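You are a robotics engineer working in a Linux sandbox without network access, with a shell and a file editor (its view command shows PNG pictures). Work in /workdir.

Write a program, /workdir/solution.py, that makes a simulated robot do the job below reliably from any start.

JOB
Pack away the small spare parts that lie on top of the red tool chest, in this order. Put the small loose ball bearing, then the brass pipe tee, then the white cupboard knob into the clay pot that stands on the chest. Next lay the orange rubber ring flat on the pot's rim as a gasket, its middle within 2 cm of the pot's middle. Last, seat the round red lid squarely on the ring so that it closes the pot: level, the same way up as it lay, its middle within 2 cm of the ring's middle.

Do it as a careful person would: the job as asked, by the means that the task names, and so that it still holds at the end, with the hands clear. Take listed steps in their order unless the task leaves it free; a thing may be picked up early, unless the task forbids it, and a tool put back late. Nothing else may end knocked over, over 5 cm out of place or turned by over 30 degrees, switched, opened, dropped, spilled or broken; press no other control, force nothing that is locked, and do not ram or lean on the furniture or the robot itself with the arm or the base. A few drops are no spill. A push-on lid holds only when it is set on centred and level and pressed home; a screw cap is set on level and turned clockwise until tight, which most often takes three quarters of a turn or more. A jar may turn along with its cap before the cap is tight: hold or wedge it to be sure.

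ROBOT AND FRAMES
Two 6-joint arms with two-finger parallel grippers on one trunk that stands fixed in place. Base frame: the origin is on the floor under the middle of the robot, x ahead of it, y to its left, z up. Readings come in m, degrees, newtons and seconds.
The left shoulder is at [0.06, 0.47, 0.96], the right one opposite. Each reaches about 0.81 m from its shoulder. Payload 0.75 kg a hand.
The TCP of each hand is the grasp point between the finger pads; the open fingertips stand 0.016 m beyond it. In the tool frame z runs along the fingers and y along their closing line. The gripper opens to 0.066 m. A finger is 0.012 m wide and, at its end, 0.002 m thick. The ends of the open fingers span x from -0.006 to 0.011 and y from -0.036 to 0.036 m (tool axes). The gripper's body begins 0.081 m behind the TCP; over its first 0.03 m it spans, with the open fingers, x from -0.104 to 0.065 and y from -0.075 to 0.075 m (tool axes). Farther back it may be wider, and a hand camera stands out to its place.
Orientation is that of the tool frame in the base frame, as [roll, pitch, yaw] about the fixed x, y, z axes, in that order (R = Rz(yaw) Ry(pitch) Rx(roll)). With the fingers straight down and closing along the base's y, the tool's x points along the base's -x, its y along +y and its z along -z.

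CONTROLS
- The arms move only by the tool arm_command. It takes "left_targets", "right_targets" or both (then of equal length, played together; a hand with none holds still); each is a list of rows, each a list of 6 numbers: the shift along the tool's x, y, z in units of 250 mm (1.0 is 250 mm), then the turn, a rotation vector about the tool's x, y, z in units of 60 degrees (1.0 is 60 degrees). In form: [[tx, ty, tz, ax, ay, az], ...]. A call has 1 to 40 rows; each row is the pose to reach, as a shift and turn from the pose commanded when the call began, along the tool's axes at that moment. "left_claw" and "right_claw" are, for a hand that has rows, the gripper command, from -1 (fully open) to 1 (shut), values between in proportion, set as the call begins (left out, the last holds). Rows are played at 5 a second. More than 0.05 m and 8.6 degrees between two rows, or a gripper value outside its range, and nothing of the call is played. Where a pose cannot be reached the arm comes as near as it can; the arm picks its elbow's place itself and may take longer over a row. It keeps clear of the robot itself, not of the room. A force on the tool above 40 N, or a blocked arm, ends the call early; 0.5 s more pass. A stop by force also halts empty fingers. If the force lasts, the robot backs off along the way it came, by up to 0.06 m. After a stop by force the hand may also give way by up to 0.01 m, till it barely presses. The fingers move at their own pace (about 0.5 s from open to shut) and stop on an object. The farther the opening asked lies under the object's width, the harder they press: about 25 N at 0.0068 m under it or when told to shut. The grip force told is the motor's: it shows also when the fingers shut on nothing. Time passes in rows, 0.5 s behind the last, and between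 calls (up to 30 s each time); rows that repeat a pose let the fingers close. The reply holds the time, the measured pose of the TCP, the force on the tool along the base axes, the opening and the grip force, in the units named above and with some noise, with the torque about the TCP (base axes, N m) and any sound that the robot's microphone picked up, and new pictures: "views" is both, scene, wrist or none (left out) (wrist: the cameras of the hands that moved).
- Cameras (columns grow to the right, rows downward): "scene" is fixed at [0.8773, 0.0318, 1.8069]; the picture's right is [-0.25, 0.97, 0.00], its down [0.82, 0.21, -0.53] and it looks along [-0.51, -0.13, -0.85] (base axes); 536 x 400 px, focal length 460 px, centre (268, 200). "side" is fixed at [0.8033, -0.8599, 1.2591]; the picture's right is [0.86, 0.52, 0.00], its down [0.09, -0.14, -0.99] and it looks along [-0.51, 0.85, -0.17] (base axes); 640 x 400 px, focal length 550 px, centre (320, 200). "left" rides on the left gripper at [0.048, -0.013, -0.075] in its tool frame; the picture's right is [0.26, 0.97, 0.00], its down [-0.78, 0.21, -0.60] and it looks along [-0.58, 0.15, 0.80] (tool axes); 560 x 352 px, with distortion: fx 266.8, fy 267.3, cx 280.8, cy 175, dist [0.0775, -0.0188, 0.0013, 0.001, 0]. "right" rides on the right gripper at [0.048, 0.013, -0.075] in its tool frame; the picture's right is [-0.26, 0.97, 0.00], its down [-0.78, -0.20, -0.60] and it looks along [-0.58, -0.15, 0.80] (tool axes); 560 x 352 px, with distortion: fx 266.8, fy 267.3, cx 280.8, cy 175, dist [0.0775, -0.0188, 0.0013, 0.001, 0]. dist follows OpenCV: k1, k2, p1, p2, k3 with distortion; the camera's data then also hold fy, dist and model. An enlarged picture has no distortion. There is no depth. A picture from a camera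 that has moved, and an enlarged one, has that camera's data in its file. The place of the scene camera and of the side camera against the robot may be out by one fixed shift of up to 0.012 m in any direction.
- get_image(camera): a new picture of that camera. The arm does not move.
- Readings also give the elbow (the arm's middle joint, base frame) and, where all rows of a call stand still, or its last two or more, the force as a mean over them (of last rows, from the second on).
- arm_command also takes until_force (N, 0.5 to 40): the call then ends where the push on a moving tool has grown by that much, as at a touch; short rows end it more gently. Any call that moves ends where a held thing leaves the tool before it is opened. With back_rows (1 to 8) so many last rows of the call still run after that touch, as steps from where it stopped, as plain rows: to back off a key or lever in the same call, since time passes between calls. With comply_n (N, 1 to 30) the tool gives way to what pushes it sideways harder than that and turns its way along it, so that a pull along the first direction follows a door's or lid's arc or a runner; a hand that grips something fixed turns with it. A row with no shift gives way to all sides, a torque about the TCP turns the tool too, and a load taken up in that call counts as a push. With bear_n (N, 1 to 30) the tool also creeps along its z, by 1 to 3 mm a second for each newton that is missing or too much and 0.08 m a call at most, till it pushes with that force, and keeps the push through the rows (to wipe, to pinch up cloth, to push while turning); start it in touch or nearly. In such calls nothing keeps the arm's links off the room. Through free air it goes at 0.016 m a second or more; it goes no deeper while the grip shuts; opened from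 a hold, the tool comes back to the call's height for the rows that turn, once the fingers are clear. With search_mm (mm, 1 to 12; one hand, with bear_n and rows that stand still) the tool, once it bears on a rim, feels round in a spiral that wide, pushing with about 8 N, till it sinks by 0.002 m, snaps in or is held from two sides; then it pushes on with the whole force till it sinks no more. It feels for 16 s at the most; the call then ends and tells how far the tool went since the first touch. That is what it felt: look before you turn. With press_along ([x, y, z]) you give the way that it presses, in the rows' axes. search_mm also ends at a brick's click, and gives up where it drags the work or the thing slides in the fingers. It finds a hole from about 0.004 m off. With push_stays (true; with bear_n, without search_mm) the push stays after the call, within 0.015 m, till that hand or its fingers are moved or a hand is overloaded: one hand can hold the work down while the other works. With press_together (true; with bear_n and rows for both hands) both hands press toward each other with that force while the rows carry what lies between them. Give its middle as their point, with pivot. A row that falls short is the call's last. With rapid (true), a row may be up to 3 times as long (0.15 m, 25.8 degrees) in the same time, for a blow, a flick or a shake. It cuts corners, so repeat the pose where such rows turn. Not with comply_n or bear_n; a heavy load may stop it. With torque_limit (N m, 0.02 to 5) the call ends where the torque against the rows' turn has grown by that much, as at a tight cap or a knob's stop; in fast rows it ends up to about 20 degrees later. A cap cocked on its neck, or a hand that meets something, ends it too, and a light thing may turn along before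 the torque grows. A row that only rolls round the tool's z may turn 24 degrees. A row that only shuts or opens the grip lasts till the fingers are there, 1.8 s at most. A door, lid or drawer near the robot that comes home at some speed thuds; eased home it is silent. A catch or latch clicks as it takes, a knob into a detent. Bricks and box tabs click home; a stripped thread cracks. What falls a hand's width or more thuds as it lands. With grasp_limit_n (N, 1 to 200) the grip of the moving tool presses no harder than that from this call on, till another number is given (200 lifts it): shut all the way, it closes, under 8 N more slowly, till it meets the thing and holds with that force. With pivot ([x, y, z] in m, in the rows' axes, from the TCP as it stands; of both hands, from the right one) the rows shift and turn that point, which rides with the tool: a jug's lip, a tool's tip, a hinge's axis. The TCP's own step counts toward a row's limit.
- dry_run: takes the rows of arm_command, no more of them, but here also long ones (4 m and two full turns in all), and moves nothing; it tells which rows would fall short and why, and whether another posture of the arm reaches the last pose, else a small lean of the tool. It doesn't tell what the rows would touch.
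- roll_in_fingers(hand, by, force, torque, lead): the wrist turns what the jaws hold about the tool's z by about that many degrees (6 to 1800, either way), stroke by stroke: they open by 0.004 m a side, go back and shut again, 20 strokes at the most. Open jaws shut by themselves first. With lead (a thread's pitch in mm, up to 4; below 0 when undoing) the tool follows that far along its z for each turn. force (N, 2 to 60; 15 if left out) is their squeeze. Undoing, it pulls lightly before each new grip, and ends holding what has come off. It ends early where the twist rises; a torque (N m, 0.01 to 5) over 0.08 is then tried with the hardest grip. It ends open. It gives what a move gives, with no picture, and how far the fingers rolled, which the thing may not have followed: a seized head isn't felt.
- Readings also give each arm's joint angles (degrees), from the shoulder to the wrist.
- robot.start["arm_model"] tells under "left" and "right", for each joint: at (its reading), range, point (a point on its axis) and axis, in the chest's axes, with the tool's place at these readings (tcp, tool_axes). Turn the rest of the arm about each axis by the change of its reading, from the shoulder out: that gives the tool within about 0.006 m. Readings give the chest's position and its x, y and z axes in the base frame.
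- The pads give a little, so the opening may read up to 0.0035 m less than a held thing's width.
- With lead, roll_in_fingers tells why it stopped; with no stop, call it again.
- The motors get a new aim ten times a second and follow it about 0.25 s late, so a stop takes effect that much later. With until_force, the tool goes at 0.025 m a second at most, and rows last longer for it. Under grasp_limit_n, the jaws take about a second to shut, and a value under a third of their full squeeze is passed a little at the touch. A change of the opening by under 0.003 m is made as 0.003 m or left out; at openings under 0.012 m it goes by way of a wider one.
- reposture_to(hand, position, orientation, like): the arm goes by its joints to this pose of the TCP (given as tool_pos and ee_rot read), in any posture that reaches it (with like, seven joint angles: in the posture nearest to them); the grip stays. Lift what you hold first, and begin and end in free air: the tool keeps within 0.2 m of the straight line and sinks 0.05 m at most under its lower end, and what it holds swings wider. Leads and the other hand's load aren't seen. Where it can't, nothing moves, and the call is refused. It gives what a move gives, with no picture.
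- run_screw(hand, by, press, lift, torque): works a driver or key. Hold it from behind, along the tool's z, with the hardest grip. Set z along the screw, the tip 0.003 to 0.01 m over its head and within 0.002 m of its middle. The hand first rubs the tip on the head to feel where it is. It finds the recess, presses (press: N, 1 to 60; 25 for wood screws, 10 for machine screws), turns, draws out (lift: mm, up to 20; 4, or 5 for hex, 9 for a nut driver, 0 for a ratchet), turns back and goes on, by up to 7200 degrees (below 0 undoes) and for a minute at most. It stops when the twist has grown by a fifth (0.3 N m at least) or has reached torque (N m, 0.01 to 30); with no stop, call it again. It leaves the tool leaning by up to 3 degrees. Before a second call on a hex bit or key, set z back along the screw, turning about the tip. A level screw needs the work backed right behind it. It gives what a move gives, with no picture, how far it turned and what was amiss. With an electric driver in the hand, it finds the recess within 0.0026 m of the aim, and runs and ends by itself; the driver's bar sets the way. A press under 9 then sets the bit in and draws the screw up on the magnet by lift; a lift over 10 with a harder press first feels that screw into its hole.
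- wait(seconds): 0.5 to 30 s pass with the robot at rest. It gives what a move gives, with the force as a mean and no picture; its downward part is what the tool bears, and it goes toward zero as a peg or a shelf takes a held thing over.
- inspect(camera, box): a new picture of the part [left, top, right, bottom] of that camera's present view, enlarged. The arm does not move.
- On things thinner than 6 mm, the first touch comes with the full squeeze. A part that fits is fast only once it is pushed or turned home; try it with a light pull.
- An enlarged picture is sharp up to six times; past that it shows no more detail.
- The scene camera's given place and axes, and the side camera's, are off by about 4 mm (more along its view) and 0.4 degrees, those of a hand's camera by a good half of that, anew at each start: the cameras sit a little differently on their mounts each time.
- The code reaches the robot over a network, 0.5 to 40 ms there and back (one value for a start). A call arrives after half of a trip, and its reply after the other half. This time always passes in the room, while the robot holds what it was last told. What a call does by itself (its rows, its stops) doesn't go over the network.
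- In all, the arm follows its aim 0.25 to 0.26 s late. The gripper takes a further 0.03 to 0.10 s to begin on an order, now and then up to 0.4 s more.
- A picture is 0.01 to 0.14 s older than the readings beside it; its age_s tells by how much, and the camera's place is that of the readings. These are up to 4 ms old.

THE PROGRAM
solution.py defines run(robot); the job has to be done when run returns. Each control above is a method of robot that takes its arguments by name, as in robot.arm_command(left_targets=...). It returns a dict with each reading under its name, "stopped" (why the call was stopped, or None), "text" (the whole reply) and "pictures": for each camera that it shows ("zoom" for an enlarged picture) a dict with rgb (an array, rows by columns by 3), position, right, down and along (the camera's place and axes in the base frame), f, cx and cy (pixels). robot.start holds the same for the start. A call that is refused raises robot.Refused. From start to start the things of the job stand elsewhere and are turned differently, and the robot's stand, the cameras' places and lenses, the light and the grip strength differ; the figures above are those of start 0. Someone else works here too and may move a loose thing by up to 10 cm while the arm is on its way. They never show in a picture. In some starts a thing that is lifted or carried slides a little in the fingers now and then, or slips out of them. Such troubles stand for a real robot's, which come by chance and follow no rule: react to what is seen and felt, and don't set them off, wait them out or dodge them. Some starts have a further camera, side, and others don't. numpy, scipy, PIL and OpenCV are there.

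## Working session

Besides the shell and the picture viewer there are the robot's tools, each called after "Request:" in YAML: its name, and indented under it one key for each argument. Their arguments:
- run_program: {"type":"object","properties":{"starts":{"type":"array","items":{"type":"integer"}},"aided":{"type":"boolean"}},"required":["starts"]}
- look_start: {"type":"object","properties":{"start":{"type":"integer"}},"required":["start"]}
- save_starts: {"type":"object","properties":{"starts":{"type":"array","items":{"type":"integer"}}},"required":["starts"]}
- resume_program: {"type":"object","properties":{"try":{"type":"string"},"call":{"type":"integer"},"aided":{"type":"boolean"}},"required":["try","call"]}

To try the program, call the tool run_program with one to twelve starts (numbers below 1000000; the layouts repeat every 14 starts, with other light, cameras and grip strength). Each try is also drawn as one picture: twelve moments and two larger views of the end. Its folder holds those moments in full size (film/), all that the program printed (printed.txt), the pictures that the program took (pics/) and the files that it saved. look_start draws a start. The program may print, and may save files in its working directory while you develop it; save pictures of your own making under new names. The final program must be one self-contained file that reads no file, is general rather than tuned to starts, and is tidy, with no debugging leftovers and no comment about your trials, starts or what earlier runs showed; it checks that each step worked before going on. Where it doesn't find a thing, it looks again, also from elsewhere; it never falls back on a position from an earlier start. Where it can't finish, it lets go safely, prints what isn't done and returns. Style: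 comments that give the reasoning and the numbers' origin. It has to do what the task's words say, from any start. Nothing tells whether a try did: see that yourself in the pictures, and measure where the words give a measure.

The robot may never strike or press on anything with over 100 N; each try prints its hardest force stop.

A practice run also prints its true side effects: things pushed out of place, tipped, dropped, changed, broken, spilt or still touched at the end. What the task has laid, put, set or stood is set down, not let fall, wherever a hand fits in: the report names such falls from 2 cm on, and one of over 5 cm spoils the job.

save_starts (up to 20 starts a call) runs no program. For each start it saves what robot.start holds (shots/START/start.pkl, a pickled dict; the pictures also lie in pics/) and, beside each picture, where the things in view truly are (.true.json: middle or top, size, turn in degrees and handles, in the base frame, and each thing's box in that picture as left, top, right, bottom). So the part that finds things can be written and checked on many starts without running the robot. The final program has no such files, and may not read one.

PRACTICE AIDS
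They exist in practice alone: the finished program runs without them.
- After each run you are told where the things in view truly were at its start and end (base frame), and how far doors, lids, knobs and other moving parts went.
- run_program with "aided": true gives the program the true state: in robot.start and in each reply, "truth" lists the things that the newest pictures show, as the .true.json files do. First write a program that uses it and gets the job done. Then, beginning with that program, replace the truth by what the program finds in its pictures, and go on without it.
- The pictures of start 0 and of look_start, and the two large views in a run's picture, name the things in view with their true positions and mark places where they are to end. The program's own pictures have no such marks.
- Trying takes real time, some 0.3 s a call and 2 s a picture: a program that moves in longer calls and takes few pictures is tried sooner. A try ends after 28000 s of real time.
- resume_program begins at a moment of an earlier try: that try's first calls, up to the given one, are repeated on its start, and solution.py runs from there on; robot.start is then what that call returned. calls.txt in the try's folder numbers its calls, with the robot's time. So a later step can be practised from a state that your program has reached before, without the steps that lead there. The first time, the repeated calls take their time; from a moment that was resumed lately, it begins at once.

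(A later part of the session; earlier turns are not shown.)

```bash
cd /workdir && ls dev runs | head -80 && wc -l dev/p*.py && cat dev/build.sh
```

```text
dev:
base0.py
build.sh
cases.py
fit0.py
geo.py
kin.py
mont.py
p1_base.py
p2_vision.py
p3_arm.py
p4_plan.py
p5_job.py
p7_peep.py
p7_ring.py
p8_drop.py
p9_log.py
replay.py
replay_h.py
ringmap.py
ringrest.py
slides.py
slips.py
sub.py
testdet.py
testfind.py
testfing.py
testfp.py
testlost.py
testnear.py
testq.py
testtee.py
testtrack.py
truth.py
zoomlog.py

runs:
002_start0
003_start0
003_start10
003_start3
004_start1
004_start4
004_start7
005_start20
005_start21
005_start22
005_start23
005_start24
005_start25
006_start0
007_start0
007_start7
008_start1
008_start2
008_start3
008_start6
008_start7
008_start8
009_start0
009_start1
009_start10
009_start11
009_start12
009_start13
009_start2
009_start4
009_start5
009_start6
009_start8
009_start9
010_start28
010_start29
010_start30
010_start31
010_start32
010_start33
010_start34
010_start35
011_start36
   329 dev/p1_base.py
   716 dev/p2_vision.py
   167 dev/p3_arm.py
   198 dev/p4_plan.py
   657 dev/p5_job.py
    21 dev/p7_peep.py
    29 dev/p7_ring.py
    18 dev/p8_drop.py
    26 dev/p9_log.py
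  2161 total
#!/bin/sh
cd /workdir
cat dev/p1_base.py dev/p2_vision.py dev/p3_arm.py dev/p4_plan.py dev/p5_job.py > solution.py
[ "$1" = peep ] && cat dev/p7_peep.py >> solution.py
[ "$1" = ring ] && cat dev/p7_ring.py >> solution.py
[ "$1" = drop ] && cat dev/p8_drop.py >> solution.py
[ "$1" = final ] || cat dev/p9_log.py >> solution.py
python3 -m py_compile solution.py
```

```bash
cd /workdir && cat dev/p1_base.py dev/p2_vision.py
```

```text
"""Put the bearing, the tee and the knob into the clay pot; close it with the ring and the lid.

The arms' readings are off by degrees and the cameras' places by millimetres, while the lid
overlaps the ring by 2 mm. So every picture is fitted with the outlines of the things, and one
Kalman filter draws from these fits where the things are and how arms and cameras are off.
All motion is planned in that corrected frame. Units are metres and radians; shapes are in mm.
"""
from dataclasses import dataclass
from itertools import chain, product

import cv2
import numpy as np
from scipy.spatial.transform import Rotation

MM = 1e-3
DEG = np.pi / 180
UP = np.array([0.0, 0.0, 1.0])
ROUND = np.arange(0, 360, 10) * DEG

# The chest's top, measured in enlarged pictures: a dark mat inside a red border.
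TOP = 0.898
MAT_SIZE = np.array([0.410, 0.639])
BORDER = 0.014


class Trouble(Exception):
    """The present attempt has failed; another one may work."""


class Slip(Trouble):
    """The hand has lost what it held."""


class GiveUp(Exception):
    """The job cannot be finished."""


# ---------------------------------------------------------------- geometry

def turn_x(a):
    c, s = np.cos(a), np.sin(a)
    return np.array([[1.0, 0, 0], [0, c, -s], [0, s, c]])


def turn_y(a):
    c, s = np.cos(a), np.sin(a)
    return np.array([[c, 0, s], [0, 1.0, 0], [-s, 0, c]])


def turn_z(a):
    c, s = np.cos(a), np.sin(a)
    return np.array([[c, -s, 0], [s, c, 0], [0, 0, 1.0]])


def turn(vector):
    return cv2.Rodrigues(np.array(vector, float))[0]


def turn_vector(matrix):
    return Rotation.from_matrix(matrix).as_rotvec()


def wrap(angle):
    return (angle + np.pi) % (2 * np.pi) - np.pi


def norm(vector, axis=None):
    return np.linalg.norm(vector, axis=axis)


@dataclass(eq=False)
class Pose:
    """A frame: its origin p and its axes, the columns of R."""
    p: np.ndarray
    R: np.ndarray

    def __call__(self, points):
        return points @ self.R.T + self.p

    def __mul__(self, other):
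        return Pose(self(other.p), self.R @ other.R)

    def inverse(self):
        return Pose(-self.R.T @ self.p, self.R.T)

    def shifted(self, shift):
        return Pose(self.p + shift, self.R)

    def nudged(self, error):
        """Shifted by error[:3] and turned about its own origin by error[3:]."""
        return Pose(self.p + error[:3], turn(error[3:]) @ self.R)

    def toward(self, other, part):
        return Pose(self.p + part * (other.p - self.p),
                    turn(part * turn_vector(other.R @ self.R.T)) @ self.R)


BASE = Pose(np.zeros(3), np.eye(3))


def free_twists(axes, origin):
    """Rows (velocity at the base's origin, spin) for three shifts and three turns about origin."""
    return np.block([[axes.T, np.zeros((3, 3))], [np.cross(origin, axes.T), axes.T]])


# ---------------------------------------------------------------- the arms' geometry

# From the task's text and robot.start["arm_model"].
SHOULDERS = {"left": np.array([0.06, 0.47, 0.96]), "right": np.array([0.06, -0.47, 0.96])}
UPPER_ARM, FOREARM, HAND_LENGTH = 0.3059, 0.300, 0.1998
TOOL_AXES = np.array([[0, 0, 1.0], [0, 1, 0], [-1, 0, 0]])
FULL_GAP = 0.066

# Joints as counted here: waist, shoulder (down from level), elbow (from straight), forearm
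# roll, wrist bend, hand roll. The limits keep well inside the true ones, and the wrist stays
# 8 mm short of the stretched arm's length, near which the arm no longer follows a pose.
JOINT_LOW = np.array([-120, -125, 0, -80, 15, -150]) * DEG
JOINT_HIGH = np.array([120, -12, 150, 80, 119, 150]) * DEG
REACH = UPPER_ARM + FOREARM - 0.008


def forward(side, q):
    """The tool's pose, the joints' axes and a point on each axis."""
    waist = turn_z(q[0])
    upper = waist @ turn_y(q[1])
    fore = upper @ turn_y(q[2])
    rolled = fore @ turn_x(q[3])
    hand = rolled @ turn_y(q[4]) @ turn_x(q[5])
    shoulder = SHOULDERS[side]
    elbow = shoulder + UPPER_ARM * upper[:, 0]
    wrist = elbow + FOREARM * fore[:, 0]
    axes = np.array([UP, upper[:, 1], fore[:, 1], fore[:, 0], rolled[:, 1], hand[:, 0]])
    points = np.array([shoulder, shoulder, elbow, wrist, wrist, wrist])
    return Pose(wrist + HAND_LENGTH * hand[:, 0], hand @ TOOL_AXES), axes, points


def inverse(side, tool):
    """Joints for a tool pose, elbow up; out of reach the elbow comes out straight."""
    wrist = tool.p - HAND_LENGTH * tool.R[:, 2] - SHOULDERS[side]
    cos = (wrist @ wrist - UPPER_ARM ** 2 - FOREARM ** 2) / (2 * UPPER_ARM * FOREARM)
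    elbow = np.arccos(min(max(cos, -1), 1))
    waist = np.arctan2(wrist[1], wrist[0])
    shoulder = -(np.arctan2(wrist[2], np.hypot(wrist[0], wrist[1]))
                 + np.arctan2(FOREARM * np.sin(elbow), UPPER_ARM + FOREARM * np.cos(elbow)))
    rest = (turn_z(waist) @ turn_y(shoulder + elbow)).T @ tool.R @ TOOL_AXES.T
    return np.array([waist, shoulder, elbow, np.arctan2(rest[1, 0], -rest[2, 0]),
                     np.arccos(min(max(rest[0, 0], -1), 1)), np.arctan2(rest[0, 1], rest[0, 2])])


def hand_axes(heading, tilt):
    """Fingers down, leaning by tilt toward heading. The closing line stays level."""
    return turn_z(heading) @ turn_y(-tilt) @ np.diag([-1.0, 1, -1])


def heading_from(side, point):
    return np.arctan2(point[1] - SHOULDERS[side][1], point[0] - SHOULDERS[side][0])


# A finger as the hand's camera shows it (tool axes, mm, y counted from its inner tip): a wedge
# whose end lies 4 mm off the tool's axis, and a rounded block behind it.
WEDGE_END = np.array([[x, y, 16] for x in (-1.0, 9.1) for y in (-0.1, 1.5)])
WEDGE_ROOT = np.array([[x, y, -31.2] for x in (-18.8, 17.8) for y in (4.8, 24.1)])
FINGER_BLOCK = np.array(
    [[18 + 10.6 * np.cos(a), y, -50.4 + 10.6 * np.sin(a)]
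     for a in np.arange(-60, 91, 30) * DEG for y in (6, 28)]
    + [[-27, y, -48] for y in (6, 28)] + WEDGE_ROOT.tolist())
TIP = np.array([4.0, 0, 16]) * MM
EYE = np.array([48.0, 0, -75]) * MM     # the hand's camera, from the task's text


def both_fingers(points, gap):
    one = points * MM + [0, gap / 2, 0]
    return [one, one * [1, -1, 1]]


def finger_hulls(gap):
    return both_fingers(np.vstack([WEDGE_END, WEDGE_ROOT]), gap) + both_fingers(FINGER_BLOCK, gap)


def grid(xs, ys, z):
    return np.array([[x, y, z] for x in xs for y in ys], float)


# Points on the hand for clearance tests. The body's spans are the task's: the fingers' rail,
# the camera and the housing opposite it.
FINGER_SKIN = np.vstack(
    [WEDGE_END + t * (WEDGE_ROOT - WEDGE_END) for t in np.linspace(0, 1, 13)]
    + [[[x, y + t * dy, 16 - 47.2 * t]] for t in np.linspace(0, 1, 7)
       for x, y, dy in ((4 - 4.5 * t, 1.5, 22.6), (4 - 4.5 * t, -0.1, 4.9))]
    + [FINGER_BLOCK, grid((-20, 0, 20), (7, 28), -65)])
BODY_SKIN = MM * np.vstack([grid((-22, 0, 22), np.linspace(-75, 75, 11), -81),
                            grid((36, 52, 68), (-26, -9, 9, 26), -68),
                            grid((-104, -84, -63, -42), (-26, 0, 26), -85)])


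def hand_skin(gap):
    return np.vstack(both_fingers(FINGER_SKIN, gap) + [BODY_SKIN])


# ---------------------------------------------------------------- the things' shapes

def circle(radius, z, n=32):
    a = np.arange(n) * 2 * np.pi / n
    return MM * np.column_stack([radius * np.cos(a), radius * np.sin(a), np.full(n, z)])


def lathe(*profile, n=32):
    """A convex solid of revolution through the given (radius, height) pairs."""
    return np.vstack([circle(radius, z, n) for radius, z in profile])


def lying(radius, start, end, axis, centre):
    """A cylinder along x (axis 0) or y (axis 1)."""
    points = lathe((radius, start), (radius, end), n=20)
    return points[:, [2, 0, 1] if axis == 0 else [0, 2, 1]] + MM * np.array(centre)


@dataclass
class Figure:
    """A union of convex point sets, perhaps with a round hole (its upper and lower circle)."""
    hulls: list
    hole: tuple = None
    through: bool = True

    def moved(self, pose):
        return Figure([*map(pose, self.hulls)], self.hole and [*map(pose, self.hole)], self.through)


@dataclass
class Span:
    """Where the fingers can close across a thing: the middle, the closing line and the width."""
    middle: np.ndarray
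    across: np.ndarray
    width: float


def spans_round(radius, z, width):
    """Spans along radii, their middles that far from the axis."""
    return [Span(MM * (radius * turn_z(a)[0] + z * UP), turn_z(a)[0], MM * width)
            for a in ROUND if radius or a < np.pi]


@dataclass(eq=False)
class Kind:
    name: str
    body: Figure            # what it hides in a picture
    colour: str
    posts: list             # upright cylinders round it, to keep clear of: x, y, radius, height
    spans: list = ()
    sink: float = 5.5       # how far the fingertips go below a span's middle
    marks: list = ()        # the faces that show the colour, where that isn't the whole body
    yaws: tuple = (0.0,)
    detail: float = 0.0     # px per mm that a picture needs to show it
    least_fit: float = 0.75     # share of the outline that has to fit where it is newly found
    settled: Pose = BASE    # in a propped posture: the frame of the usual one
    wobble: float = 0.0     # in a propped posture: degrees by which its tilt may differ

    def figure(self, pose, eye):
        """What shows the colour from there."""
        return min(self.marks or [self.body], key=lambda f: norm(pose(f.hulls[0]).mean(0) - eye))

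    def mere_streak(self, pose, eye):
        """Seen within 15 degrees of edge-on, a propped ring looks like a gleam on the border."""
        own = pose * self.settled
        sight = (eye - own.p) / norm(eye - own.p)
        return bool(self.wobble) and abs(own.R[:, 2] @ sight) < np.sin(15 * DEG)


# All sizes were measured in enlarged pictures; each origin is the middle of the thing's foot.
POT_HEIGHT, POT_MOUTH, POT_RIM = 0.072, 0.0345, 0.0415
POT_FLOOR, POT_FLOOR_RADIUS = 0.005, 0.0235
RING_HEIGHT = 0.003
YAWS = np.arange(0, 360, 15) * DEG
POT = Kind("clay pot",
           Figure([lathe((41.5, 59.4), (41.5, 71), (40.5, 72)), lathe((26.7, 0), (37.9, 60))],
                  (circle(35, 72, 40), circle(34.2, 67, 40)), through=False),
           "orange", [(0, 0, 42, 72)], spans_round(38, 65, 7), least_fit=0.6)
# Ring and lid are wider than the hand opens, and are taken by their walls.
RING = Kind("rubber ring",
            Figure([lathe((39.8, 0), (39.8, 3))], (circle(31, 3, 40), circle(31, 0, 40))),
            "orange", [(0, 0, 40, 3)], spans_round(35.5, 1.5, 9), sink=2.5, least_fit=0.6)
LID = Kind("red lid", Figure([lathe((33.7, 0), (33.7, 10))]),
           "red", [(0, 0, 34, 10)], spans_round(33, 5, 1), sink=3.5, least_fit=0.6)
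# The bearing's steel mirrors the mat, so it is known by its red seals.
BEARING = Kind("ball bearing", Figure([lathe((13.3, 0), (13.3, 10), n=24)]),
               "red", [(0, 0, 13, 10)], spans_round(0, 5, 26), sink=3, detail=0.9,
               marks=[Figure([circle(10.4, z, 24)], (circle(7, z, 20),) * 2) for z in (0.4, 9.6)])
# The tee is taken by its flat ends, from which it can't be squeezed out.
TEE = Kind("pipe tee",
           Figure([lying(9, -17, 17, 0, (0, -6.5, 9)), lying(9, -6.5, 15.5, 1, (0, 0, 9))]),
           "gold", [(-9, -6.5, 11, 18), (9, -6.5, 11, 18), (0, 7, 11, 18)],
           [Span(MM * np.array([0, 0, 9]), np.array([0, 1, 0]), 0.031),
            Span(MM * np.array([0, -6.5, 9]), np.array([1, 0, 0]), 0.034)],
           yaws=YAWS, detail=0.8)
KNOB = Kind("cupboard knob",
            Figure([lathe((11, 0), (15.5, 4.5), (15, 9.5), (7, 14), n=20),
                    lathe((7, 14), (8, 24), n=20)]),
            "white", [(0, 0, 16, 12), (0, 0, 8, 24)], spans_round(0, 7.5, 31), detail=0.8)
BLOCK = Kind("bearing block",
             Figure([MM * np.vstack([grid((-55, 55), (-20, 20), z) for z in (0, 12)]),
                     lying(30, -15, 15, 1, (0, 0, 34))]),
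             "green", [(-15, 0, 23, 62), (15, 0, 23, 62), (0, 0, 18, 75),
                       (-38, 0, 27, 13), (38, 0, 27, 13)], yaws=ROUND[:18], least_fit=0.55)


def toppled(kind, axes, yaws, wobble=0.0):
    """A kind turned into another posture, with the spans that are still about level."""
    points = np.vstack(kind.body.hulls) @ axes.T
    low, high = points.min(0), points.max(0)
    move = Pose(-np.append((low + high)[:2] / 2, low[2]), axes)
    radius = norm((points + move.p)[:, :2], 1).max()
    spans = [Span(move(span.middle), axes @ span.across, span.width) for span in kind.spans]
    return Kind(kind.name, kind.body.moved(move), kind.colour,
                [(0, 0, radius / MM, (high - low)[2] / MM)],
                [span for span in spans if abs(span.across[2]) < 0.13],
                marks=[mark.moved(move) for mark in kind.marks], yaws=yaws, detail=kind.detail,
                settled=move if wobble else BASE, wobble=wobble)


# How a thing may come to rest after a fall: the ring propped up on another thing; the bearing on
# edge; the tee on its back, its branch or an end; the knob on its stem, or on its side, where
# the stem points down by 26 degrees.
TOPPLED = {
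    RING: [toppled(RING, turn_y(tilt * DEG), YAWS[::1 + (tilt < 30)], wobble=5)
           for tilt in (10, 25, 40, 55, 70, 85)],
    BEARING: [toppled(BEARING, turn_y(90 * DEG), YAWS[:12])],
    TEE: [toppled(TEE, turn_x(90 * DEG), YAWS[:12]), toppled(TEE, turn_x(-90 * DEG), YAWS[:12]),
          toppled(TEE, turn_y(90 * DEG), YAWS)],
    KNOB: [toppled(KNOB, turn_y(180 * DEG), YAWS[:1]), toppled(KNOB, turn_y(116 * DEG), YAWS)]}


# ---------------------------------------------------------------- pictures

class Lens:
    """A camera at a pose (x right, y down, z along) with a picture's intrinsics."""

    def __init__(self, pose, picture):
        self.pose = pose
        self.focal = np.array([picture["f"], picture.get("fy", picture["f"])])
        self.centre = np.array([picture["cx"], picture["cy"]])
        self.dist = picture.get("dist")
        self.size = np.array(picture["rgb"].shape[1::-1])

    def depth(self, points):
        return (points - self.pose.p) @ self.pose.R[:, 2]

    def detail(self, points):
        """Pixels per millimetre."""
        return MM * self.focal[0] / np.maximum(self.depth(points), 0.004)

    def project(self, points):
        local = (points - self.pose.p) @ self.pose.R
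        xy = local[..., :2] / np.maximum(local[..., 2:], 0.004)
        if self.dist is not None:
            k1, k2, p1, p2, k3 = self.dist
            # The polynomial holds only within the picture; beyond it, it is kept constant.
            x, y = np.clip(xy[..., 0], -1.3, 1.3), np.clip(xy[..., 1], -0.9, 0.9)
            r2 = x * x + y * y
            xy = (xy * (1 + r2 * (k1 + r2 * (k2 + r2 * k3)))[..., None]
                  + np.stack([2 * p1 * x * y + p2 * (r2 + 2 * x * x),
                              p1 * (r2 + 2 * y * y) + 2 * p2 * x * y], -1))
        return self.centre + self.focal * xy

    def on_level(self, pixel, near):
        """The point at near's height that shows at pixel (Newton steps from near)."""
< truncated lines 366-778 >
...  lid the ring is lost."""
        at, lid = thing.pose.p, self.things[LID]
        if not thing.on_pot:
            return lens.detail(at) > thing.kind.detail
        covered = thing is not lid and lid.rest is not None and norm(lid.pose.p - at) < 0.025
        steep = (lens.pose.p - at)[2] > np.sin(25 * DEG) * norm(lens.pose.p - at)
        return lens.detail(at) > 1 and steep and not covered

    def matches(self, view, x, things, hidden, span):
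        result, pot = [], self.things[POT]
        for thing, pose, twists, lens, hidden in self.layers(view, x, things, hidden):
            if not self.discernible(thing, lens):
                continue
            backdrop = []
            if thing is self.things[RING] and pot in things and (
                    pose.p[2] > TOP + 0.05 or thing.kind is not RING):
                backdrop = [pot.place(view, x)[0](hull) for hull in POT.body.hulls]
            points, normals = thing.outline(pose, lens, backdrop)
            pixels = lens.project(points) + x[self.bloom] * normals
            free = lens.shows(pixels)
            for side in (-1.5, 1.5):
                probe = np.round(pixels + side * normals).astype(int)[free]
                free[free] = hidden[probe[:, 1], probe[:, 0]] == 0
            if free.sum() < 4:
                continue
            points, normals, pixels = points[free], normals[free], pixels[free]
            offsets, found = find_steps(view, thing.kind, hidden, pixels, normals, span)
            nudged = lens.project(points + 0.1 * MM * np.eye(3)[:, None]) - lens.project(points)
            slope = np.sum(nudged * normals, 2).T / (0.1 * MM)
            jacobian = np.hstack([slope, np.cross(points, slope)]) @ twists.T
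            jacobian[:, self.bloom] = 1
            # Neighbouring points err together: a pixel of blur and 0.8 mm of shape each.
            sigma = np.hypot(1.2, 0.8 * lens.detail(points))
            result.append(Match(thing, pixels, jacobian, offsets, found, sigma, free.mean()))
        return result

    def solve(self, matches, x, cov, span):
        """One robust Gauss-Newton step from x; gives the new mean and covariance."""
        if not matches:
            return self.belief.mean.copy(), cov
        jacobian = np.vstack([m.jacobian for m in matches])
        offsets, found, sigma = (np.concatenate([getattr(m, key) for m in matches])
                                 for key in ("offsets", "found", "sigma"))
        step = np.zeros(len(x))
        for scale in (span / 2, span / 4, span / 6):
            miss = (offsets - jacobian @ step) / np.maximum(scale, 0.45 * sigma)
            weights = found / (1 + miss ** 2) / sigma ** 2
            system = np.eye(len(x)) + cov @ (jacobian.T * weights) @ jacobian
            step = np.linalg.solve(
                system, cov @ (jacobian.T @ (weights * offsets)) + self.belief.mean - x)
        after = np.linalg.solve(system, cov)
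        return x + step, (after + after.T) / 2

    def converge(self, view, things, hidden, cov):
        """Pull the outlines onto the picture: to the edges nearby or, if those don't fit all
        things, from afar and from several guesses."""
        mean = self.belief.mean
        first = self.matches(view, mean, things, hidden, 3)
        if not first:
            return mean, []
        doubt = max(np.median(np.sum((m.jacobian @ cov) * m.jacobian, 1)) for m in first) ** 0.5
        wide = [s for s in (24, 24, 16, 11, 7) if s < 3 * doubt]
        root = np.linalg.cholesky(cov + 1e-10 * np.eye(len(mean)))
        guesses = mean + np.random.default_rng(0).standard_normal((6, len(mean))) @ root.T
        best = (-1, None, None)
        for k, x in enumerate([mean, mean, *guesses]):
            for span in wide * bool(k) + [5, 4, 3]:
                x = self.solve(self.matches(view, x, things, hidden, span), x, cov, span)[0]
            matches = self.matches(view, x, things, hidden, 3)
            hits = sum(m.hits for m in matches)
            if hits > best[0]:
                best = (hits, x, matches)
            if not wide or all(m.quality > 0.8 for m in matches) or k and (
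                    doubt < 4 or hits > 0.8 * sum(len(m.offsets) for m in matches)):
                break
        return best[1:]

    def track(self, view):
        """Learn from a view. Gives the things seen in their places, with the quality of their
        fit, and those missing from their places."""
        belief = self.belief
        belief.fade(self.bloom, 0, np.array([[0.4 ** 2]]))
        things = self.placed() + self.edges
        lens = self.lens(view)
        hidden = self.robot_mask(view, lens, belief.mean)
        view.balance(self.mat_mask(lens, -0.02) & ~hidden)

        loose = belief.cov.copy()
        for thing in things:
            loose[thing.block, thing.block] += thing.slack
        x, matches = self.converge(view, things, hidden, loose)

        coloured = {}
        for thing, pose, _, lens, over in self.layers(view, x, self.placed(), hidden):
            area = silhouette(thing.kind.figure(pose, lens.pose.p), pose, lens) & ~over
            if area.sum() > 25:
                coloured[thing] = view.colour(thing.kind.colour)[area > 0].mean()
        seen = {m.thing: m.quality for m in matches if m.confirms(coloured.get(m.thing, 0))}
        missing = {m.thing for m in matches if m.thing not in seen
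                   and m.visible > 0.4 and coloured.get(m.thing, 1) < 0.2}

        # A thing gets only as much of its slack as it has really moved, so that things at
        # rest go on serving as landmarks.
        cov = belief.cov.copy()
        for thing in seen:
            moved = (x - belief.mean)[thing.block]
            share = moved @ np.linalg.pinv(thing.slack) @ moved
            cov[thing.block, thing.block] += min(0.002 + 0.5 * share, 1) * thing.slack
        present = [thing for thing in things if thing not in missing]
        for span in (4, 3, 3):
            matches = [m for m in self.matches(view, x, present, hidden, span) if m.thing in seen]
            x, after = self.solve(matches, x, cov, span)
        belief.mean, belief.cov = x, after
        return seen, missing

    def find_mat(self, view):
        """Slide the mat's rectangle over a plan view: red just outside it, none just inside."""
        step = 0.003
        xs, ys = np.arange(0.1, 1.0, step), np.arange(-0.8, 0.8, step)
        cells = np.stack(np.broadcast_arrays(xs[:, None], ys[None, :], TOP), -1)
        redness = np.float32(ramp(view.relief("red") / (view.rgb.mean(2) + 30), 0.3, 0.9))
        plan = cv2.remap(redness, self.lens(view).project(cells).astype(np.float32), None,
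                         cv2.INTER_LINEAR)
        half = np.round((MAT_SIZE / 2 + 0.05) / step)
        offsets = step * np.stack(np.mgrid[-half[0]:half[0] + 1, -half[1]:half[1] + 1], -1)
        best = (0, None, None)
        for yaw in np.arange(-6, 6.1, 1.5) * DEG:
            beyond = np.max(np.abs(offsets @ turn_z(yaw)[:2, :2]) - MAT_SIZE / 2, -1)
            border, inner = (beyond > 0) & (beyond < BORDER), (beyond < 0) & (beyond > -2 * BORDER)
            template = np.float32(border / border.sum() - 1.5 * inner / inner.sum())
            _, score, _, (j, i) = cv2.minMaxLoc(cv2.matchTemplate(plan, template, cv2.TM_CCORR))
            if score > best[0]:
                best = (score, cells[i + int(half[0]), j + int(half[1])], yaw)
        if best[0] < 0.12:
            return False
        self.mat = Pose(best[1], turn_z(best[2]))
        for k in range(4):
            axes = turn_z(k * np.pi / 2)
            side = Pose(axes[:, 1] * MAT_SIZE[1 - k % 2] / 2, axes)
            self.edges.append(MatEdge(self.belief, self.mat * side, MAT_SIZE[k % 2]))
        return True

    def candidates(self, view, thing, kind):
        """Places on the mat where a view shows that colour in that shape: (score, point, yaw)."""
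        lens, x = self.lens(view), self.belief.mean
        hidden = self.robot_mask(view, lens, x)
        usable = 1 - hidden
        view.balance(self.mat_mask(lens, -0.02) & usable)
        others = [other for other in self.placed() if other is not thing]
        for other, pose, *_ in self.layers(view, x, others, hidden):
            usable &= ~grown(silhouette(other.kind.body, pose, lens), 2)
        pad = 160
        known = np.pad(np.float32(usable), pad)
        colour = np.pad(view.colour(kind.colour), pad) * known

        # Perspective changes little over 4 cm, so one template serves each such cell.
        cell = 0.04
        spots = self.mat(grid(*(np.arange(-s / 2 + 0.01, s / 2 + 0.01, cell) for s in MAT_SIZE), 0))
        corners = grid(*[(-0.55 * cell, 0.55 * cell)] * 2, 0)
        found = []
        for spot in spots[(lens.depth(spots) > 0.07) & (lens.detail(spots) > 1.05 * kind.detail)]:
            at = lens.project(spot)
            moves = lens.project(spot + corners) - at
            for yaw in kind.yaws:
                pose = Pose(spot, turn_z(yaw))
                if kind.mere_streak(pose, lens.pose.p):
                    continue
                figure = kind.figure(pose, lens.pose.p)
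                pixels = lens.project(pose(np.vstack(figure.hulls)))
                band = 2 + max(2, int(2 * lens.detail(spot)))
                low = np.floor(pixels.min(0)).astype(int) - band - 1
                high = np.ceil(pixels.max(0)).astype(int) + band + 2
                first = low + np.floor(moves.min(0)).astype(int) + pad
                last = high + np.ceil(moves.max(0)).astype(int) + pad
                if first.min() < 0 or np.any(last > lens.size + 2 * pad):
                    break
                window = np.s_[first[1]:last[1], first[0]:last[0]]
                if colour[window].sum() < 0.02 * np.prod(high - low):
                    break
                patch = Lens(lens.pose, view.picture)
                patch.centre, patch.size = lens.centre - low, high - low
                inner = silhouette(figure, pose, patch)
                shares = []
                # Colours bleed by 2 px, so the band that should be free of them begins there.
                for zone in (inner, grown(inner, band) - grown(inner, 2)):
                    hit, shown = (cv2.matchTemplate(image[window], np.float32(zone), cv2.TM_CCORR)
                                  for image in (colour, known))
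                    shares.append(hit / np.maximum(shown, 0.6 * zone.sum() + 1))
                _, score, _, where = cv2.minMaxLoc(shares[0] - 0.7 * shares[1])
                if score > 0.35:
                    point = lens.on_level(at + first - pad + where - low, spot)
                    if np.all(np.abs(self.mat.inverse()(point)[:2]) < MAT_SIZE / 2 + 0.005):
                        found.append((score, point, yaw))
        best = []
        for entry in sorted(found, key=lambda entry: -entry[0]):
            if all(norm(entry[1] - other[1]) > 0.025 or abs(wrap(entry[2] - other[2])) > 50 * DEG
                   for other in best):
                best.append(entry)
        return best[:4]

    def find(self, view, thing):
        """Search a view for a thing on the mat; one that has been lost may have toppled."""
        groups = [thing.postures[:1], thing.postures[1:] if thing.last is not None else []]

        def places():
            for kinds in groups:
                found = [(score, kind, point, yaw) for kind in kinds
                         for score, point, yaw in self.candidates(view, thing, kind)]
                yield from (place[1:] for place in sorted(found, key=lambda place: -place[0])[:6])

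        return self.try_places(view, thing, places())

    def try_places(self, view, thing, places):
        """Of some (kind, point, yaw), settle on that whose outline fits best, if any fits."""
        belief = self.belief
        mean, cov = belief.mean, belief.cov
        best = (0, thing.kind, None, thing.last, mean, cov)
        for thing.kind, point, yaw in places:
            belief.mean, belief.cov = mean.copy(), cov.copy()
            thing.lay(point, yaw)
            quality = self.track(view)[0].get(thing, 0)
            # From some sides two postures look alike; the usual one is then the likelier.
            score = quality - 0.09 * (thing.kind is not thing.postures[0])
            if (quality > thing.kind.least_fit and score > best[0]
                    and not thing.kind.mere_streak(thing.pose, view.given.p)):
                best = (score, thing.kind, thing.rest, thing.last, belief.mean, belief.cov)
                if score > 0.92:
                    break
        _, thing.kind, thing.rest, thing.last, belief.mean, belief.cov = best
        return thing.rest is not None

    def shows_in_pot(self, view, kind):
        """Whether a view from above shows the part that goes in last. The bearing alone draws
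        fine bright lines on the smooth clay; the tee is yellower than both, the knob paler."""
        lens, pot = self.lens(view), self.things[POT].pose
        mouth = (silhouette(Figure([circle(32, 72)]), pot, lens)
                 > self.robot_mask(view, lens, self.belief.mean))
        hue, sat, _ = cv2.split(cv2.cvtColor(view.smooth, cv2.COLOR_RGB2HSV))
        hue = (hue + 90) % 360 - 90
        clay_hue, clay_sat = np.median(hue[mouth]), np.median(sat[mouth])
        lines = cv2.morphologyEx(view.smooth[..., 1], cv2.MORPH_TOPHAT, np.ones((13, 13), np.uint8))
        # The least areas (mm2) lie between what each part shows and what those under it can.
        sign, least = {BEARING: (lines > 12, 40),
                       TEE: ((hue > clay_hue + 6) & (sat > clay_sat), 50),
                       KNOB: (sat < 0.72 * clay_sat, 550)}[kind]
        heap = silhouette(Figure([lathe((23.5, 5), (29, 40))]), pot, lens) > 0
        return np.sum(sign & mouth & heap) > least * lens.detail(pot.p + 0.015 * UP) ** 2

    def fit_fingers(self, view):
        """Learn how a hand's camera sits on its mount from the fingers before a bright floor."""
        arm = view.source
        wedges = Figure(finger_hulls(view.gaps[arm])[:2])
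        fingers = Thing(Kind("fingers", wedges, "dark", []), self.belief)
        fingers.put(BASE, np.zeros((6, 6)), np.zeros((6, 6)), arm)
        self.belief.fade(self.bloom, 0, np.array([[0.3 ** 2]]))
        # Only the wedges' outer two thirds stand clear of the blocks behind them.
        lens = self.lens(view)
        shown = np.zeros(lens.size[::-1], np.uint8)
        for wedge in wedges.hulls:
            fill(shown, lens.project(arm.tool(np.vstack(
                [wedge[:4], wedge[:4] + 0.5 * (wedge[4:] - wedge[:4])]))))
        hidden = 1 - grown(shown, 30)
        x, matches = self.converge(view, [fingers], hidden, self.belief.cov)
        if not matches or matches[0].quality < 0.7:
            return False
        matches[0].sigma = np.full(len(matches[0].sigma), 1.0)
        self.belief.mean, self.belief.cov = self.solve(matches, x, self.belief.cov, 3)
        return True
```

```bash
cd /workdir && cat dev/p5_job.py | head -340
```

```text
# ---------------------------------------------------------------- the job

ORDER = (BEARING, TEE, KNOB, RING, LID)
SLOW, BRISK = 0.04, 0.12    # m/s: near things, and in free air
# Leaning more, the fingers hardly get into the pot and the camera looks past the chest.
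MOST_LEAN = 31 * DEG
# The pot may end 50 mm from its place; gripping it and letting go can add 10 mm to a slide.
SLIDE = 0.03
FORK = 0.018                # the gap that straddles a ring on edge, with 7 mm to spare a side
ATTEMPTS = 16               # for each thing; passing it from arm to arm takes one, too


def parking(arm):
    """Beside the robot and out of the scene camera's way, with the floor behind the fingers."""
    side = np.sign(SHOULDERS[arm.name][1])
    return Pose(np.array([0.25, side * 0.62, 1.10]), hand_axes(side * 40 * DEG, -15 * DEG))


def spread_about(pivot, origin, shift, spin):
    """Covariance of a pose at origin that may shift, and turn about a pivot."""
    lever = np.eye(6)
    lever[:3, 3:] = np.cross(np.eye(3), origin - pivot).T
    return lever @ spread(shift, spin) @ lever.T


def alike(one, other, distance, angle):
    return norm(one.p - other.p) < distance and norm(turn_vector(one.R @ other.R.T)) < angle


class Job:
    def __init__(self, robot):
        self.robot, self.world = robot, World()
        self.arms = self.world.arms = [Arm(name, robot, self.world) for name in SHOULDERS]
        self.scene = FixedCamera("scene", self.world.belief)
        self.overview = View(robot.start["pictures"]["scene"], self.scene, self.arms)
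        self.things = self.world.things
        self.pot, self.ring, self.lid = (self.things[kind] for kind in (POT, RING, LID))
        self.packed = []    # the things that are in or on the pot
        self.tried = []     # the tool's poses in the grips that have failed
        self.pot_home = None    # where the pot stood before it was first slid aside
        self.attempts = dict.fromkeys(self.things.values(), 0)

    # ------------------------------------------------------------ looking

    def look(self):
        reply = self.robot.get_image(camera="scene")
        self.overview = View(reply["pictures"]["scene"], self.scene, self.arms)
        return self.overview

    def zoom(self, point, radius):
        """The scene camera's enlarged view of that radius round a point; None if out of view."""
        lens = self.world.lens(self.overview)
        half = radius * lens.focal[0] / lens.depth(point)
        pixel = lens.project(point)
        if not lens.shows(pixel, -0.5 * half):
            return None
        pixel = np.clip(pixel, half, lens.size - half)
        box = [int(v) for v in (*(pixel - half), *(pixel + half))]
        reply = self.robot.inspect(camera="scene", box=box)
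        return View(reply["pictures"]["zoom"], self.scene, self.arms)

    def zoom_on_pot(self):
        return self.zoom(self.pot.last + POT_HEIGHT * UP, 0.075)

    def peer(self, point):
        """A free hand's view down at a point on the mat; None if none gets there. The hand that
        is over the chest already is asked first."""
        for arm in sorted(self.arms, key=lambda arm: norm(point - arm.tool.p)):
            pose = plan_view(arm, point)
            if pose and not self.held_by(arm):
                return self.travel(arm, pose, FULL_GAP, look=True)
        return None

    def lost(self, things):
        return [thing for thing in things if thing.rest is None and thing not in self.packed]

    def forget(self, thing):
        """A thing's place is no longer known, nor that of what lies on it."""
        stack = [self.pot, *(top for top in (self.ring, self.lid) if top.on_pot)]
        for lost in stack[stack.index(thing):] if thing in stack else [thing]:
            lost.forget()
            if lost in self.packed:
                self.packed.remove(lost)

    def learn(self, view):
        """Track a view and forget the places that have turned out empty; gives what is seen."""
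        seen, missing = self.world.track(view) if view else ({}, ())
        for thing in missing:
            if not thing.holder:
                self.forget(thing)
        # The fingers' gap tells whether a thing is still held, but not for the lid's thin wall.
        if self.lid.holder and self.lid in missing:
            raise Slip("it is no longer seen in the fingers")
        return seen

    def find(self, view, thing):
        """Search a view for a thing: on the mat and, if its turn has come, on the pot."""
        if view is None or self.world.find(view, thing):
            return view is not None
        if (thing not in (self.ring, self.lid) or self.to_do()[0] is not thing
                or self.pot.rest is None or not self.attempts[thing]):
            return False
        seat, lens = self.seat_of(thing), self.world.lens(view)
        return lens.shows(lens.project(seat)) and self.world.try_places(
            view, thing, [(thing.kind, point, 0) for point in [seat, *(seat + circle(18, 0, 6))]])

    def search_views(self, near):
        """Ever more laborious views of the mat, those around a point first."""
        spots = self.world.mat(grid((-0.14, 0, 0.14), (-0.24, -0.08, 0.08, 0.24), 0))
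        spots = sorted(spots, key=lambda spot: norm(spot - near))
        for spot in [near] + spots[:3]:
            yield self.zoom(spot, 0.11)
        for arm in self.arms:
            self.stand_back(arm)
        yield self.look()
        for spot in [near] + spots:
            yield self.zoom(spot, 0.11)
        # What hides behind the pot shows from the robot's side.
        yield from map(self.peer, [near] + spots)

    def locate(self, needed):
        """Look for all things whose place is not known, until the needed ones are found.
        Gives those of them that no view shows."""
        def scan(view):
            self.learn(view)
            for thing in self.lost(self.things.values()):
                self.find(view, thing)
            return not self.lost(needed)

        if not scan(self.look()):
            near = [t.last for t in self.lost(needed) + [self.pot] if t.last is not None]
            any(map(scan, self.search_views(near[0] if near else self.world.mat.p)))
        return self.lost(needed)

    def expect(self, thing, views):
        """Learn from views until one shows a thing in its place; else it has to be sought."""
        if not any(thing in self.learn(view) for view in views):
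            self.forget(thing)
            raise Trouble(f"the {thing.kind.name} is not seen where it was")

    def is_in_pot(self, thing):
        """Whether a part that has left the fingers near the pot shows in it, and not beside it."""
        if (thing in (self.ring, self.lid) or thing.rest or thing.last is None or not self.pot.rest
                or norm(thing.last - self.pot.last) > 0.08):
            return False
        view = self.peer(self.pot.last)
        return (self.pot in self.learn(view) and self.world.shows_in_pot(view, thing.postures[0])
                and not self.find(self.zoom(self.pot.last, 0.11), thing))

    def offset_on_pot(self, thing):
        """How far ring or lid is off its seat, once its outline fits level at the seat's height."""
        def views():
            yield self.zoom_on_pot()
            yield self.peer(self.pot.last)
            for arm in self.arms:
                self.stand_back(arm)
            yield self.zoom_on_pot()

        self.expect(thing, views())
        return norm((thing.pose.p - self.seat_of(thing))[:2])

    # ------------------------------------------------------------ moving

    def held_by(self, arm):
        return next((t for t in self.things.values() if t.holder is arm), None)

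    def too_low_by(self, arm, pose):
        """How much higher the hand has to be to travel. A load goes no higher than the things
        around it ask, so that it has not far to fall if it slips."""
        thing = self.held_by(arm)
        if not thing or self.lost(self.things.values()):
            return CRUISE - pose(TIP)[2]
        return lift_needed(pose(np.vstack([hand_skin(arm.gap), thing.load])), self.posts(thing))

    def raised(self, arm, pose):
        return lifted(arm, pose, max(self.too_low_by(arm, pose), 0))

    def rise(self, arm, look=False):
        """Up to where the hand can travel; the first 12 mm slowly and straight."""
        if self.too_low_by(arm, arm.tool) < 0.012:
            return None
        if arm.reaches(arm.tool.shifted(0.012 * UP), spare=-0.004):
            arm.line(arm.tool.shifted(0.012 * UP), SLOW)
        return arm.line(self.raised(arm, arm.tool), BRISK, look=look)

    def cruise(self, arm, goal, gap=None, look=False):
        """Go by the joints, which never leaves the reach, at the height that each place asks."""
        self.rise(arm)
        end, laden = arm.joints_for(goal), bool(self.held_by(arm))
        rows = int(max(norm(goal.p - arm.tool.p) / 0.025,
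                       np.abs(end - arm.joints).max() / (6 * DEG))) + 2
        path = []
        for part in 0.5 - 0.5 * np.cos(np.linspace(0, np.pi, rows + 1)[1:-1]):
            pose = arm.tool_at(arm.joints + part * (end - arm.joints))
            lift = self.too_low_by(arm, pose)
            path.append(arm.joints_for(lifted(arm, pose, lift) if laden or lift > 0 else pose))
        return arm.follow(path + [end], gap, look)

    def stand_back(self, arm):
        """Park; with something in the hand, stay over the mat in case it slips."""
        goal = parking(arm)
        if self.held_by(arm):
            corner = self.world.mat(np.array([-0.13, np.sign(goal.p[1]) * 0.24, 0]))
            goal = self.raised(arm, tips_at(corner, hand_axes(heading_from(arm.name, corner), 0)))
        if norm(goal.p - arm.tool.p) > 0.03:
            self.cruise(arm, goal)

    def travel(self, arm, goal, gap=None, look=False):
        """Only one arm is over the chest at a time."""
        for other in self.arms:
            if other is not arm:
                self.stand_back(other)
        return self.cruise(arm, goal, gap, look)

    # ------------------------------------------------------------ choosing

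    def seat_of(self, thing):
        """The point where the ring's or the lid's foot belongs."""
        if thing is self.lid:
            return np.append(self.ring.pose.p[:2], TOP + POT_HEIGHT + RING_HEIGHT)
        return self.pot.pose.p + POT_HEIGHT * UP

    def lean_at_pot(self, arm):
        return lean_to_reach(arm, self.pot.pose.p + (POT_HEIGHT - 0.01) * UP)

    def posts(self, thing, at_pot=False, spared=()):
        """What a hand that handles this thing has to keep clear of."""
        spared = [thing, *spared, *([self.pot, *self.packed] if at_pot else [])]
        return posts_of(other for other in self.world.placed() if other not in spared)

    def free_spots(self, thing, arms):
        """Spots on the mat with room for a thing, those first that these arms reach best."""
        posts = self.posts(thing)
        size = MM * max(np.hypot(x, y) + radius for x, y, radius, _ in thing.kind.posts)
        costs = []
        # The spots keep 45 mm from the mat's edges.
        for spot in self.world.mat(grid(np.arange(-0.16, 0.1, 0.025),
                                        np.arange(-0.275, 0.28, 0.025), 0)):
            room = clearance(spot[None] - UP, posts) - size
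            if room > 0.015:
                leans = sum(lean_to_reach(arm, spot) for arm in arms)
                costs.append((leans / (10 * DEG) + 8 * ramp(room, 0.065, 0.015), spot))
        return [spot for cost, spot in sorted(costs, key=lambda entry: entry[0]) if cost < np.inf]

    def choose_grip(self, thing):
        """A grip with which an arm can finish the step or else pass the thing on, or None."""
        leans = {arm: self.lean_at_pot(arm) for arm in self.arms}
        nearest = min(self.arms, key=leans.get)
        pose, tops = thing.pose, (self.ring, self.lid)

        def plan(arms, goal, skew):
            costs, posts = {}, self.posts(thing, thing.on_pot, tops if skew else ())

            def onward(grip, tilt):
                tool, held = pose * grip.local, grip.local.inverse() * thing.kind.settled
                # The ring is so thin that over the pot's rim the fingers would take both.
                out = norm((tool(TIP) - self.pot.pose.p)[:2])
                if thing is self.ring and thing.on_pot and -0.005 < POT_RIM - out < 0.012:
                    return np.inf
                key = (grip.arm, *held.R[:, 2].round(2), held.p[1] > 0)
                if goal is None:
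                    # Taken with the lean that the pot asks for, a part stays level all the way;
                    # one that slips out aslant lands on edge and rolls off.
                    costs[key] = (leans[grip.arm] + 1.5 * abs(tilt - leans[grip.arm])) / (6 * DEG)
                elif key not in costs:
                    # 15 mm of reach are kept for how the thing comes to sit in the fingers.
                    costs[key] = plan_level(grip.arm, held, goal, 0.015)[0]
                # A grip that has failed here gives way to another.
                return costs[key] + 3 * sum(alike(tool, old, 0.02, 25 * DEG) for old in self.tried)

            return plan_grip(arms, thing.kind, pose, posts, onward, skew)

        def plans():
            able = [arm for arm in self.arms if arm is nearest or leans[arm] < MOST_LEAN]
            # As a last resort a small part is taken askew, even off the ring or out of the lid.
            for skew in np.array([0] if thing in tops else [0, 20, 40]) * DEG:
                yield plan(able, self.seat_of(thing) if thing in tops else None, skew)
                for spot in self.free_spots(thing, self.arms)[:30:6]:
                    yield plan(self.arms, spot, skew)

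        return next(filter(None, plans()), None)

    def choose_walk(self, thing):
        """For a ring that stands on edge: the arm and the tool's poses that walk it down, away
        from the pot. None if it doesn't stand so, or if no arm can."""
        own = thing.pose * thing.kind.settled
        # From a tilt of 70 degrees on, its top stands 4 mm or more over the pot's rim.
        if thing is not self.ring or abs(own.R[2, 2]) > np.cos(70 * DEG):
            return None
        normal = own.R[:, 2] * np.copysign(1, own.R[:, 2] @ (thing.pose.p - self.pot.pose.p))
        out = np.append(normal[:2], 0) / norm(normal[:2])
        top, foot = (np.append(own.p[:2], TOP) + way * 0.04 * normal[2] * out for way in (-1, 1))
        straddle = top + (POT_HEIGHT + 0.002) * UP
        # 14 mm beyond its foot the inner finger has pushed it past the upright. That push aims
        # 3 mm upward, as the hand sags by so much on setting off and must not hook the rim.
        past = foot + 0.014 * out + (POT_HEIGHT + 0.005) * UP
        # At 76 mm the fingers stand on either side of its wall as it lies. Where there is no
        # room for that, it has to sink the rest of the way by itself.
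        flat = foot + 0.076 * out + 0.008 * UP
        return next(filter(None, (
            plan_sweep(self.arms, [straddle, past, past + part * (flat - past)], out, FORK,
                       self.posts(thing, at_pot=True)) for part in (1, 0.7, 0.3))), None)

    def choose_slide(self, thing):
        """A grip on the pot's rim, and a shift of the pot that lets a hand get at a thing."""
        pot, rest, posts = self.pot, self.pot.rest, self.posts(self.pot)
        start, away = pot.pose.p, pot.pose.p - thing.pose.p
        self.pot_home = start if self.pot_home is None else self.pot_home
        for angle in np.array([0, 30, -30, 60, -60, 90, -90]) * DEG:
            shift = self.pot_home + SLIDE * turn_z(angle) @ away / norm(away) - start
            pot.rest = rest.shifted(shift)
            # The new place has to differ, be free and stay within easy reach.
            helps = (SLIDE / 3 < norm(shift) < 3 * SLIDE
                     and clearance(pot.pose.p[None] - UP, posts) > POT_RIM
                     and min(map(self.lean_at_pot, self.arms)) < MOST_LEAN + 5 * DEG
                     and self.choose_grip(thing))
            pot.rest = rest

            def onward(grip, tilt):
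                # Drawn across its wall, the pot can't swivel between the pads.
                tool = pot.pose * grip.local
                return (crowding(grip.arm, tool.shifted(shift), grip.opening, posts)
                        + 6 * (1 - abs(tool.R[:, 1] @ shift) / norm(shift)))

            grip = helps and plan_grip(self.arms, POT, pot.pose, posts, onward)
            if grip:
                return grip, shift
        return None

    # ------------------------------------------------------------ steps

    def prepare(self):
        """Park, learn how the hands' cameras sit, and find the mat and the things on it."""
        for arm in self.arms:
            for tilt in (0, -12, 12):
                pose = parking(arm)
                pose = Pose(pose.p, pose.R @ turn_y(tilt * DEG))
                if self.world.fit_fingers(self.cruise(arm, pose, FULL_GAP, look=True)):
```

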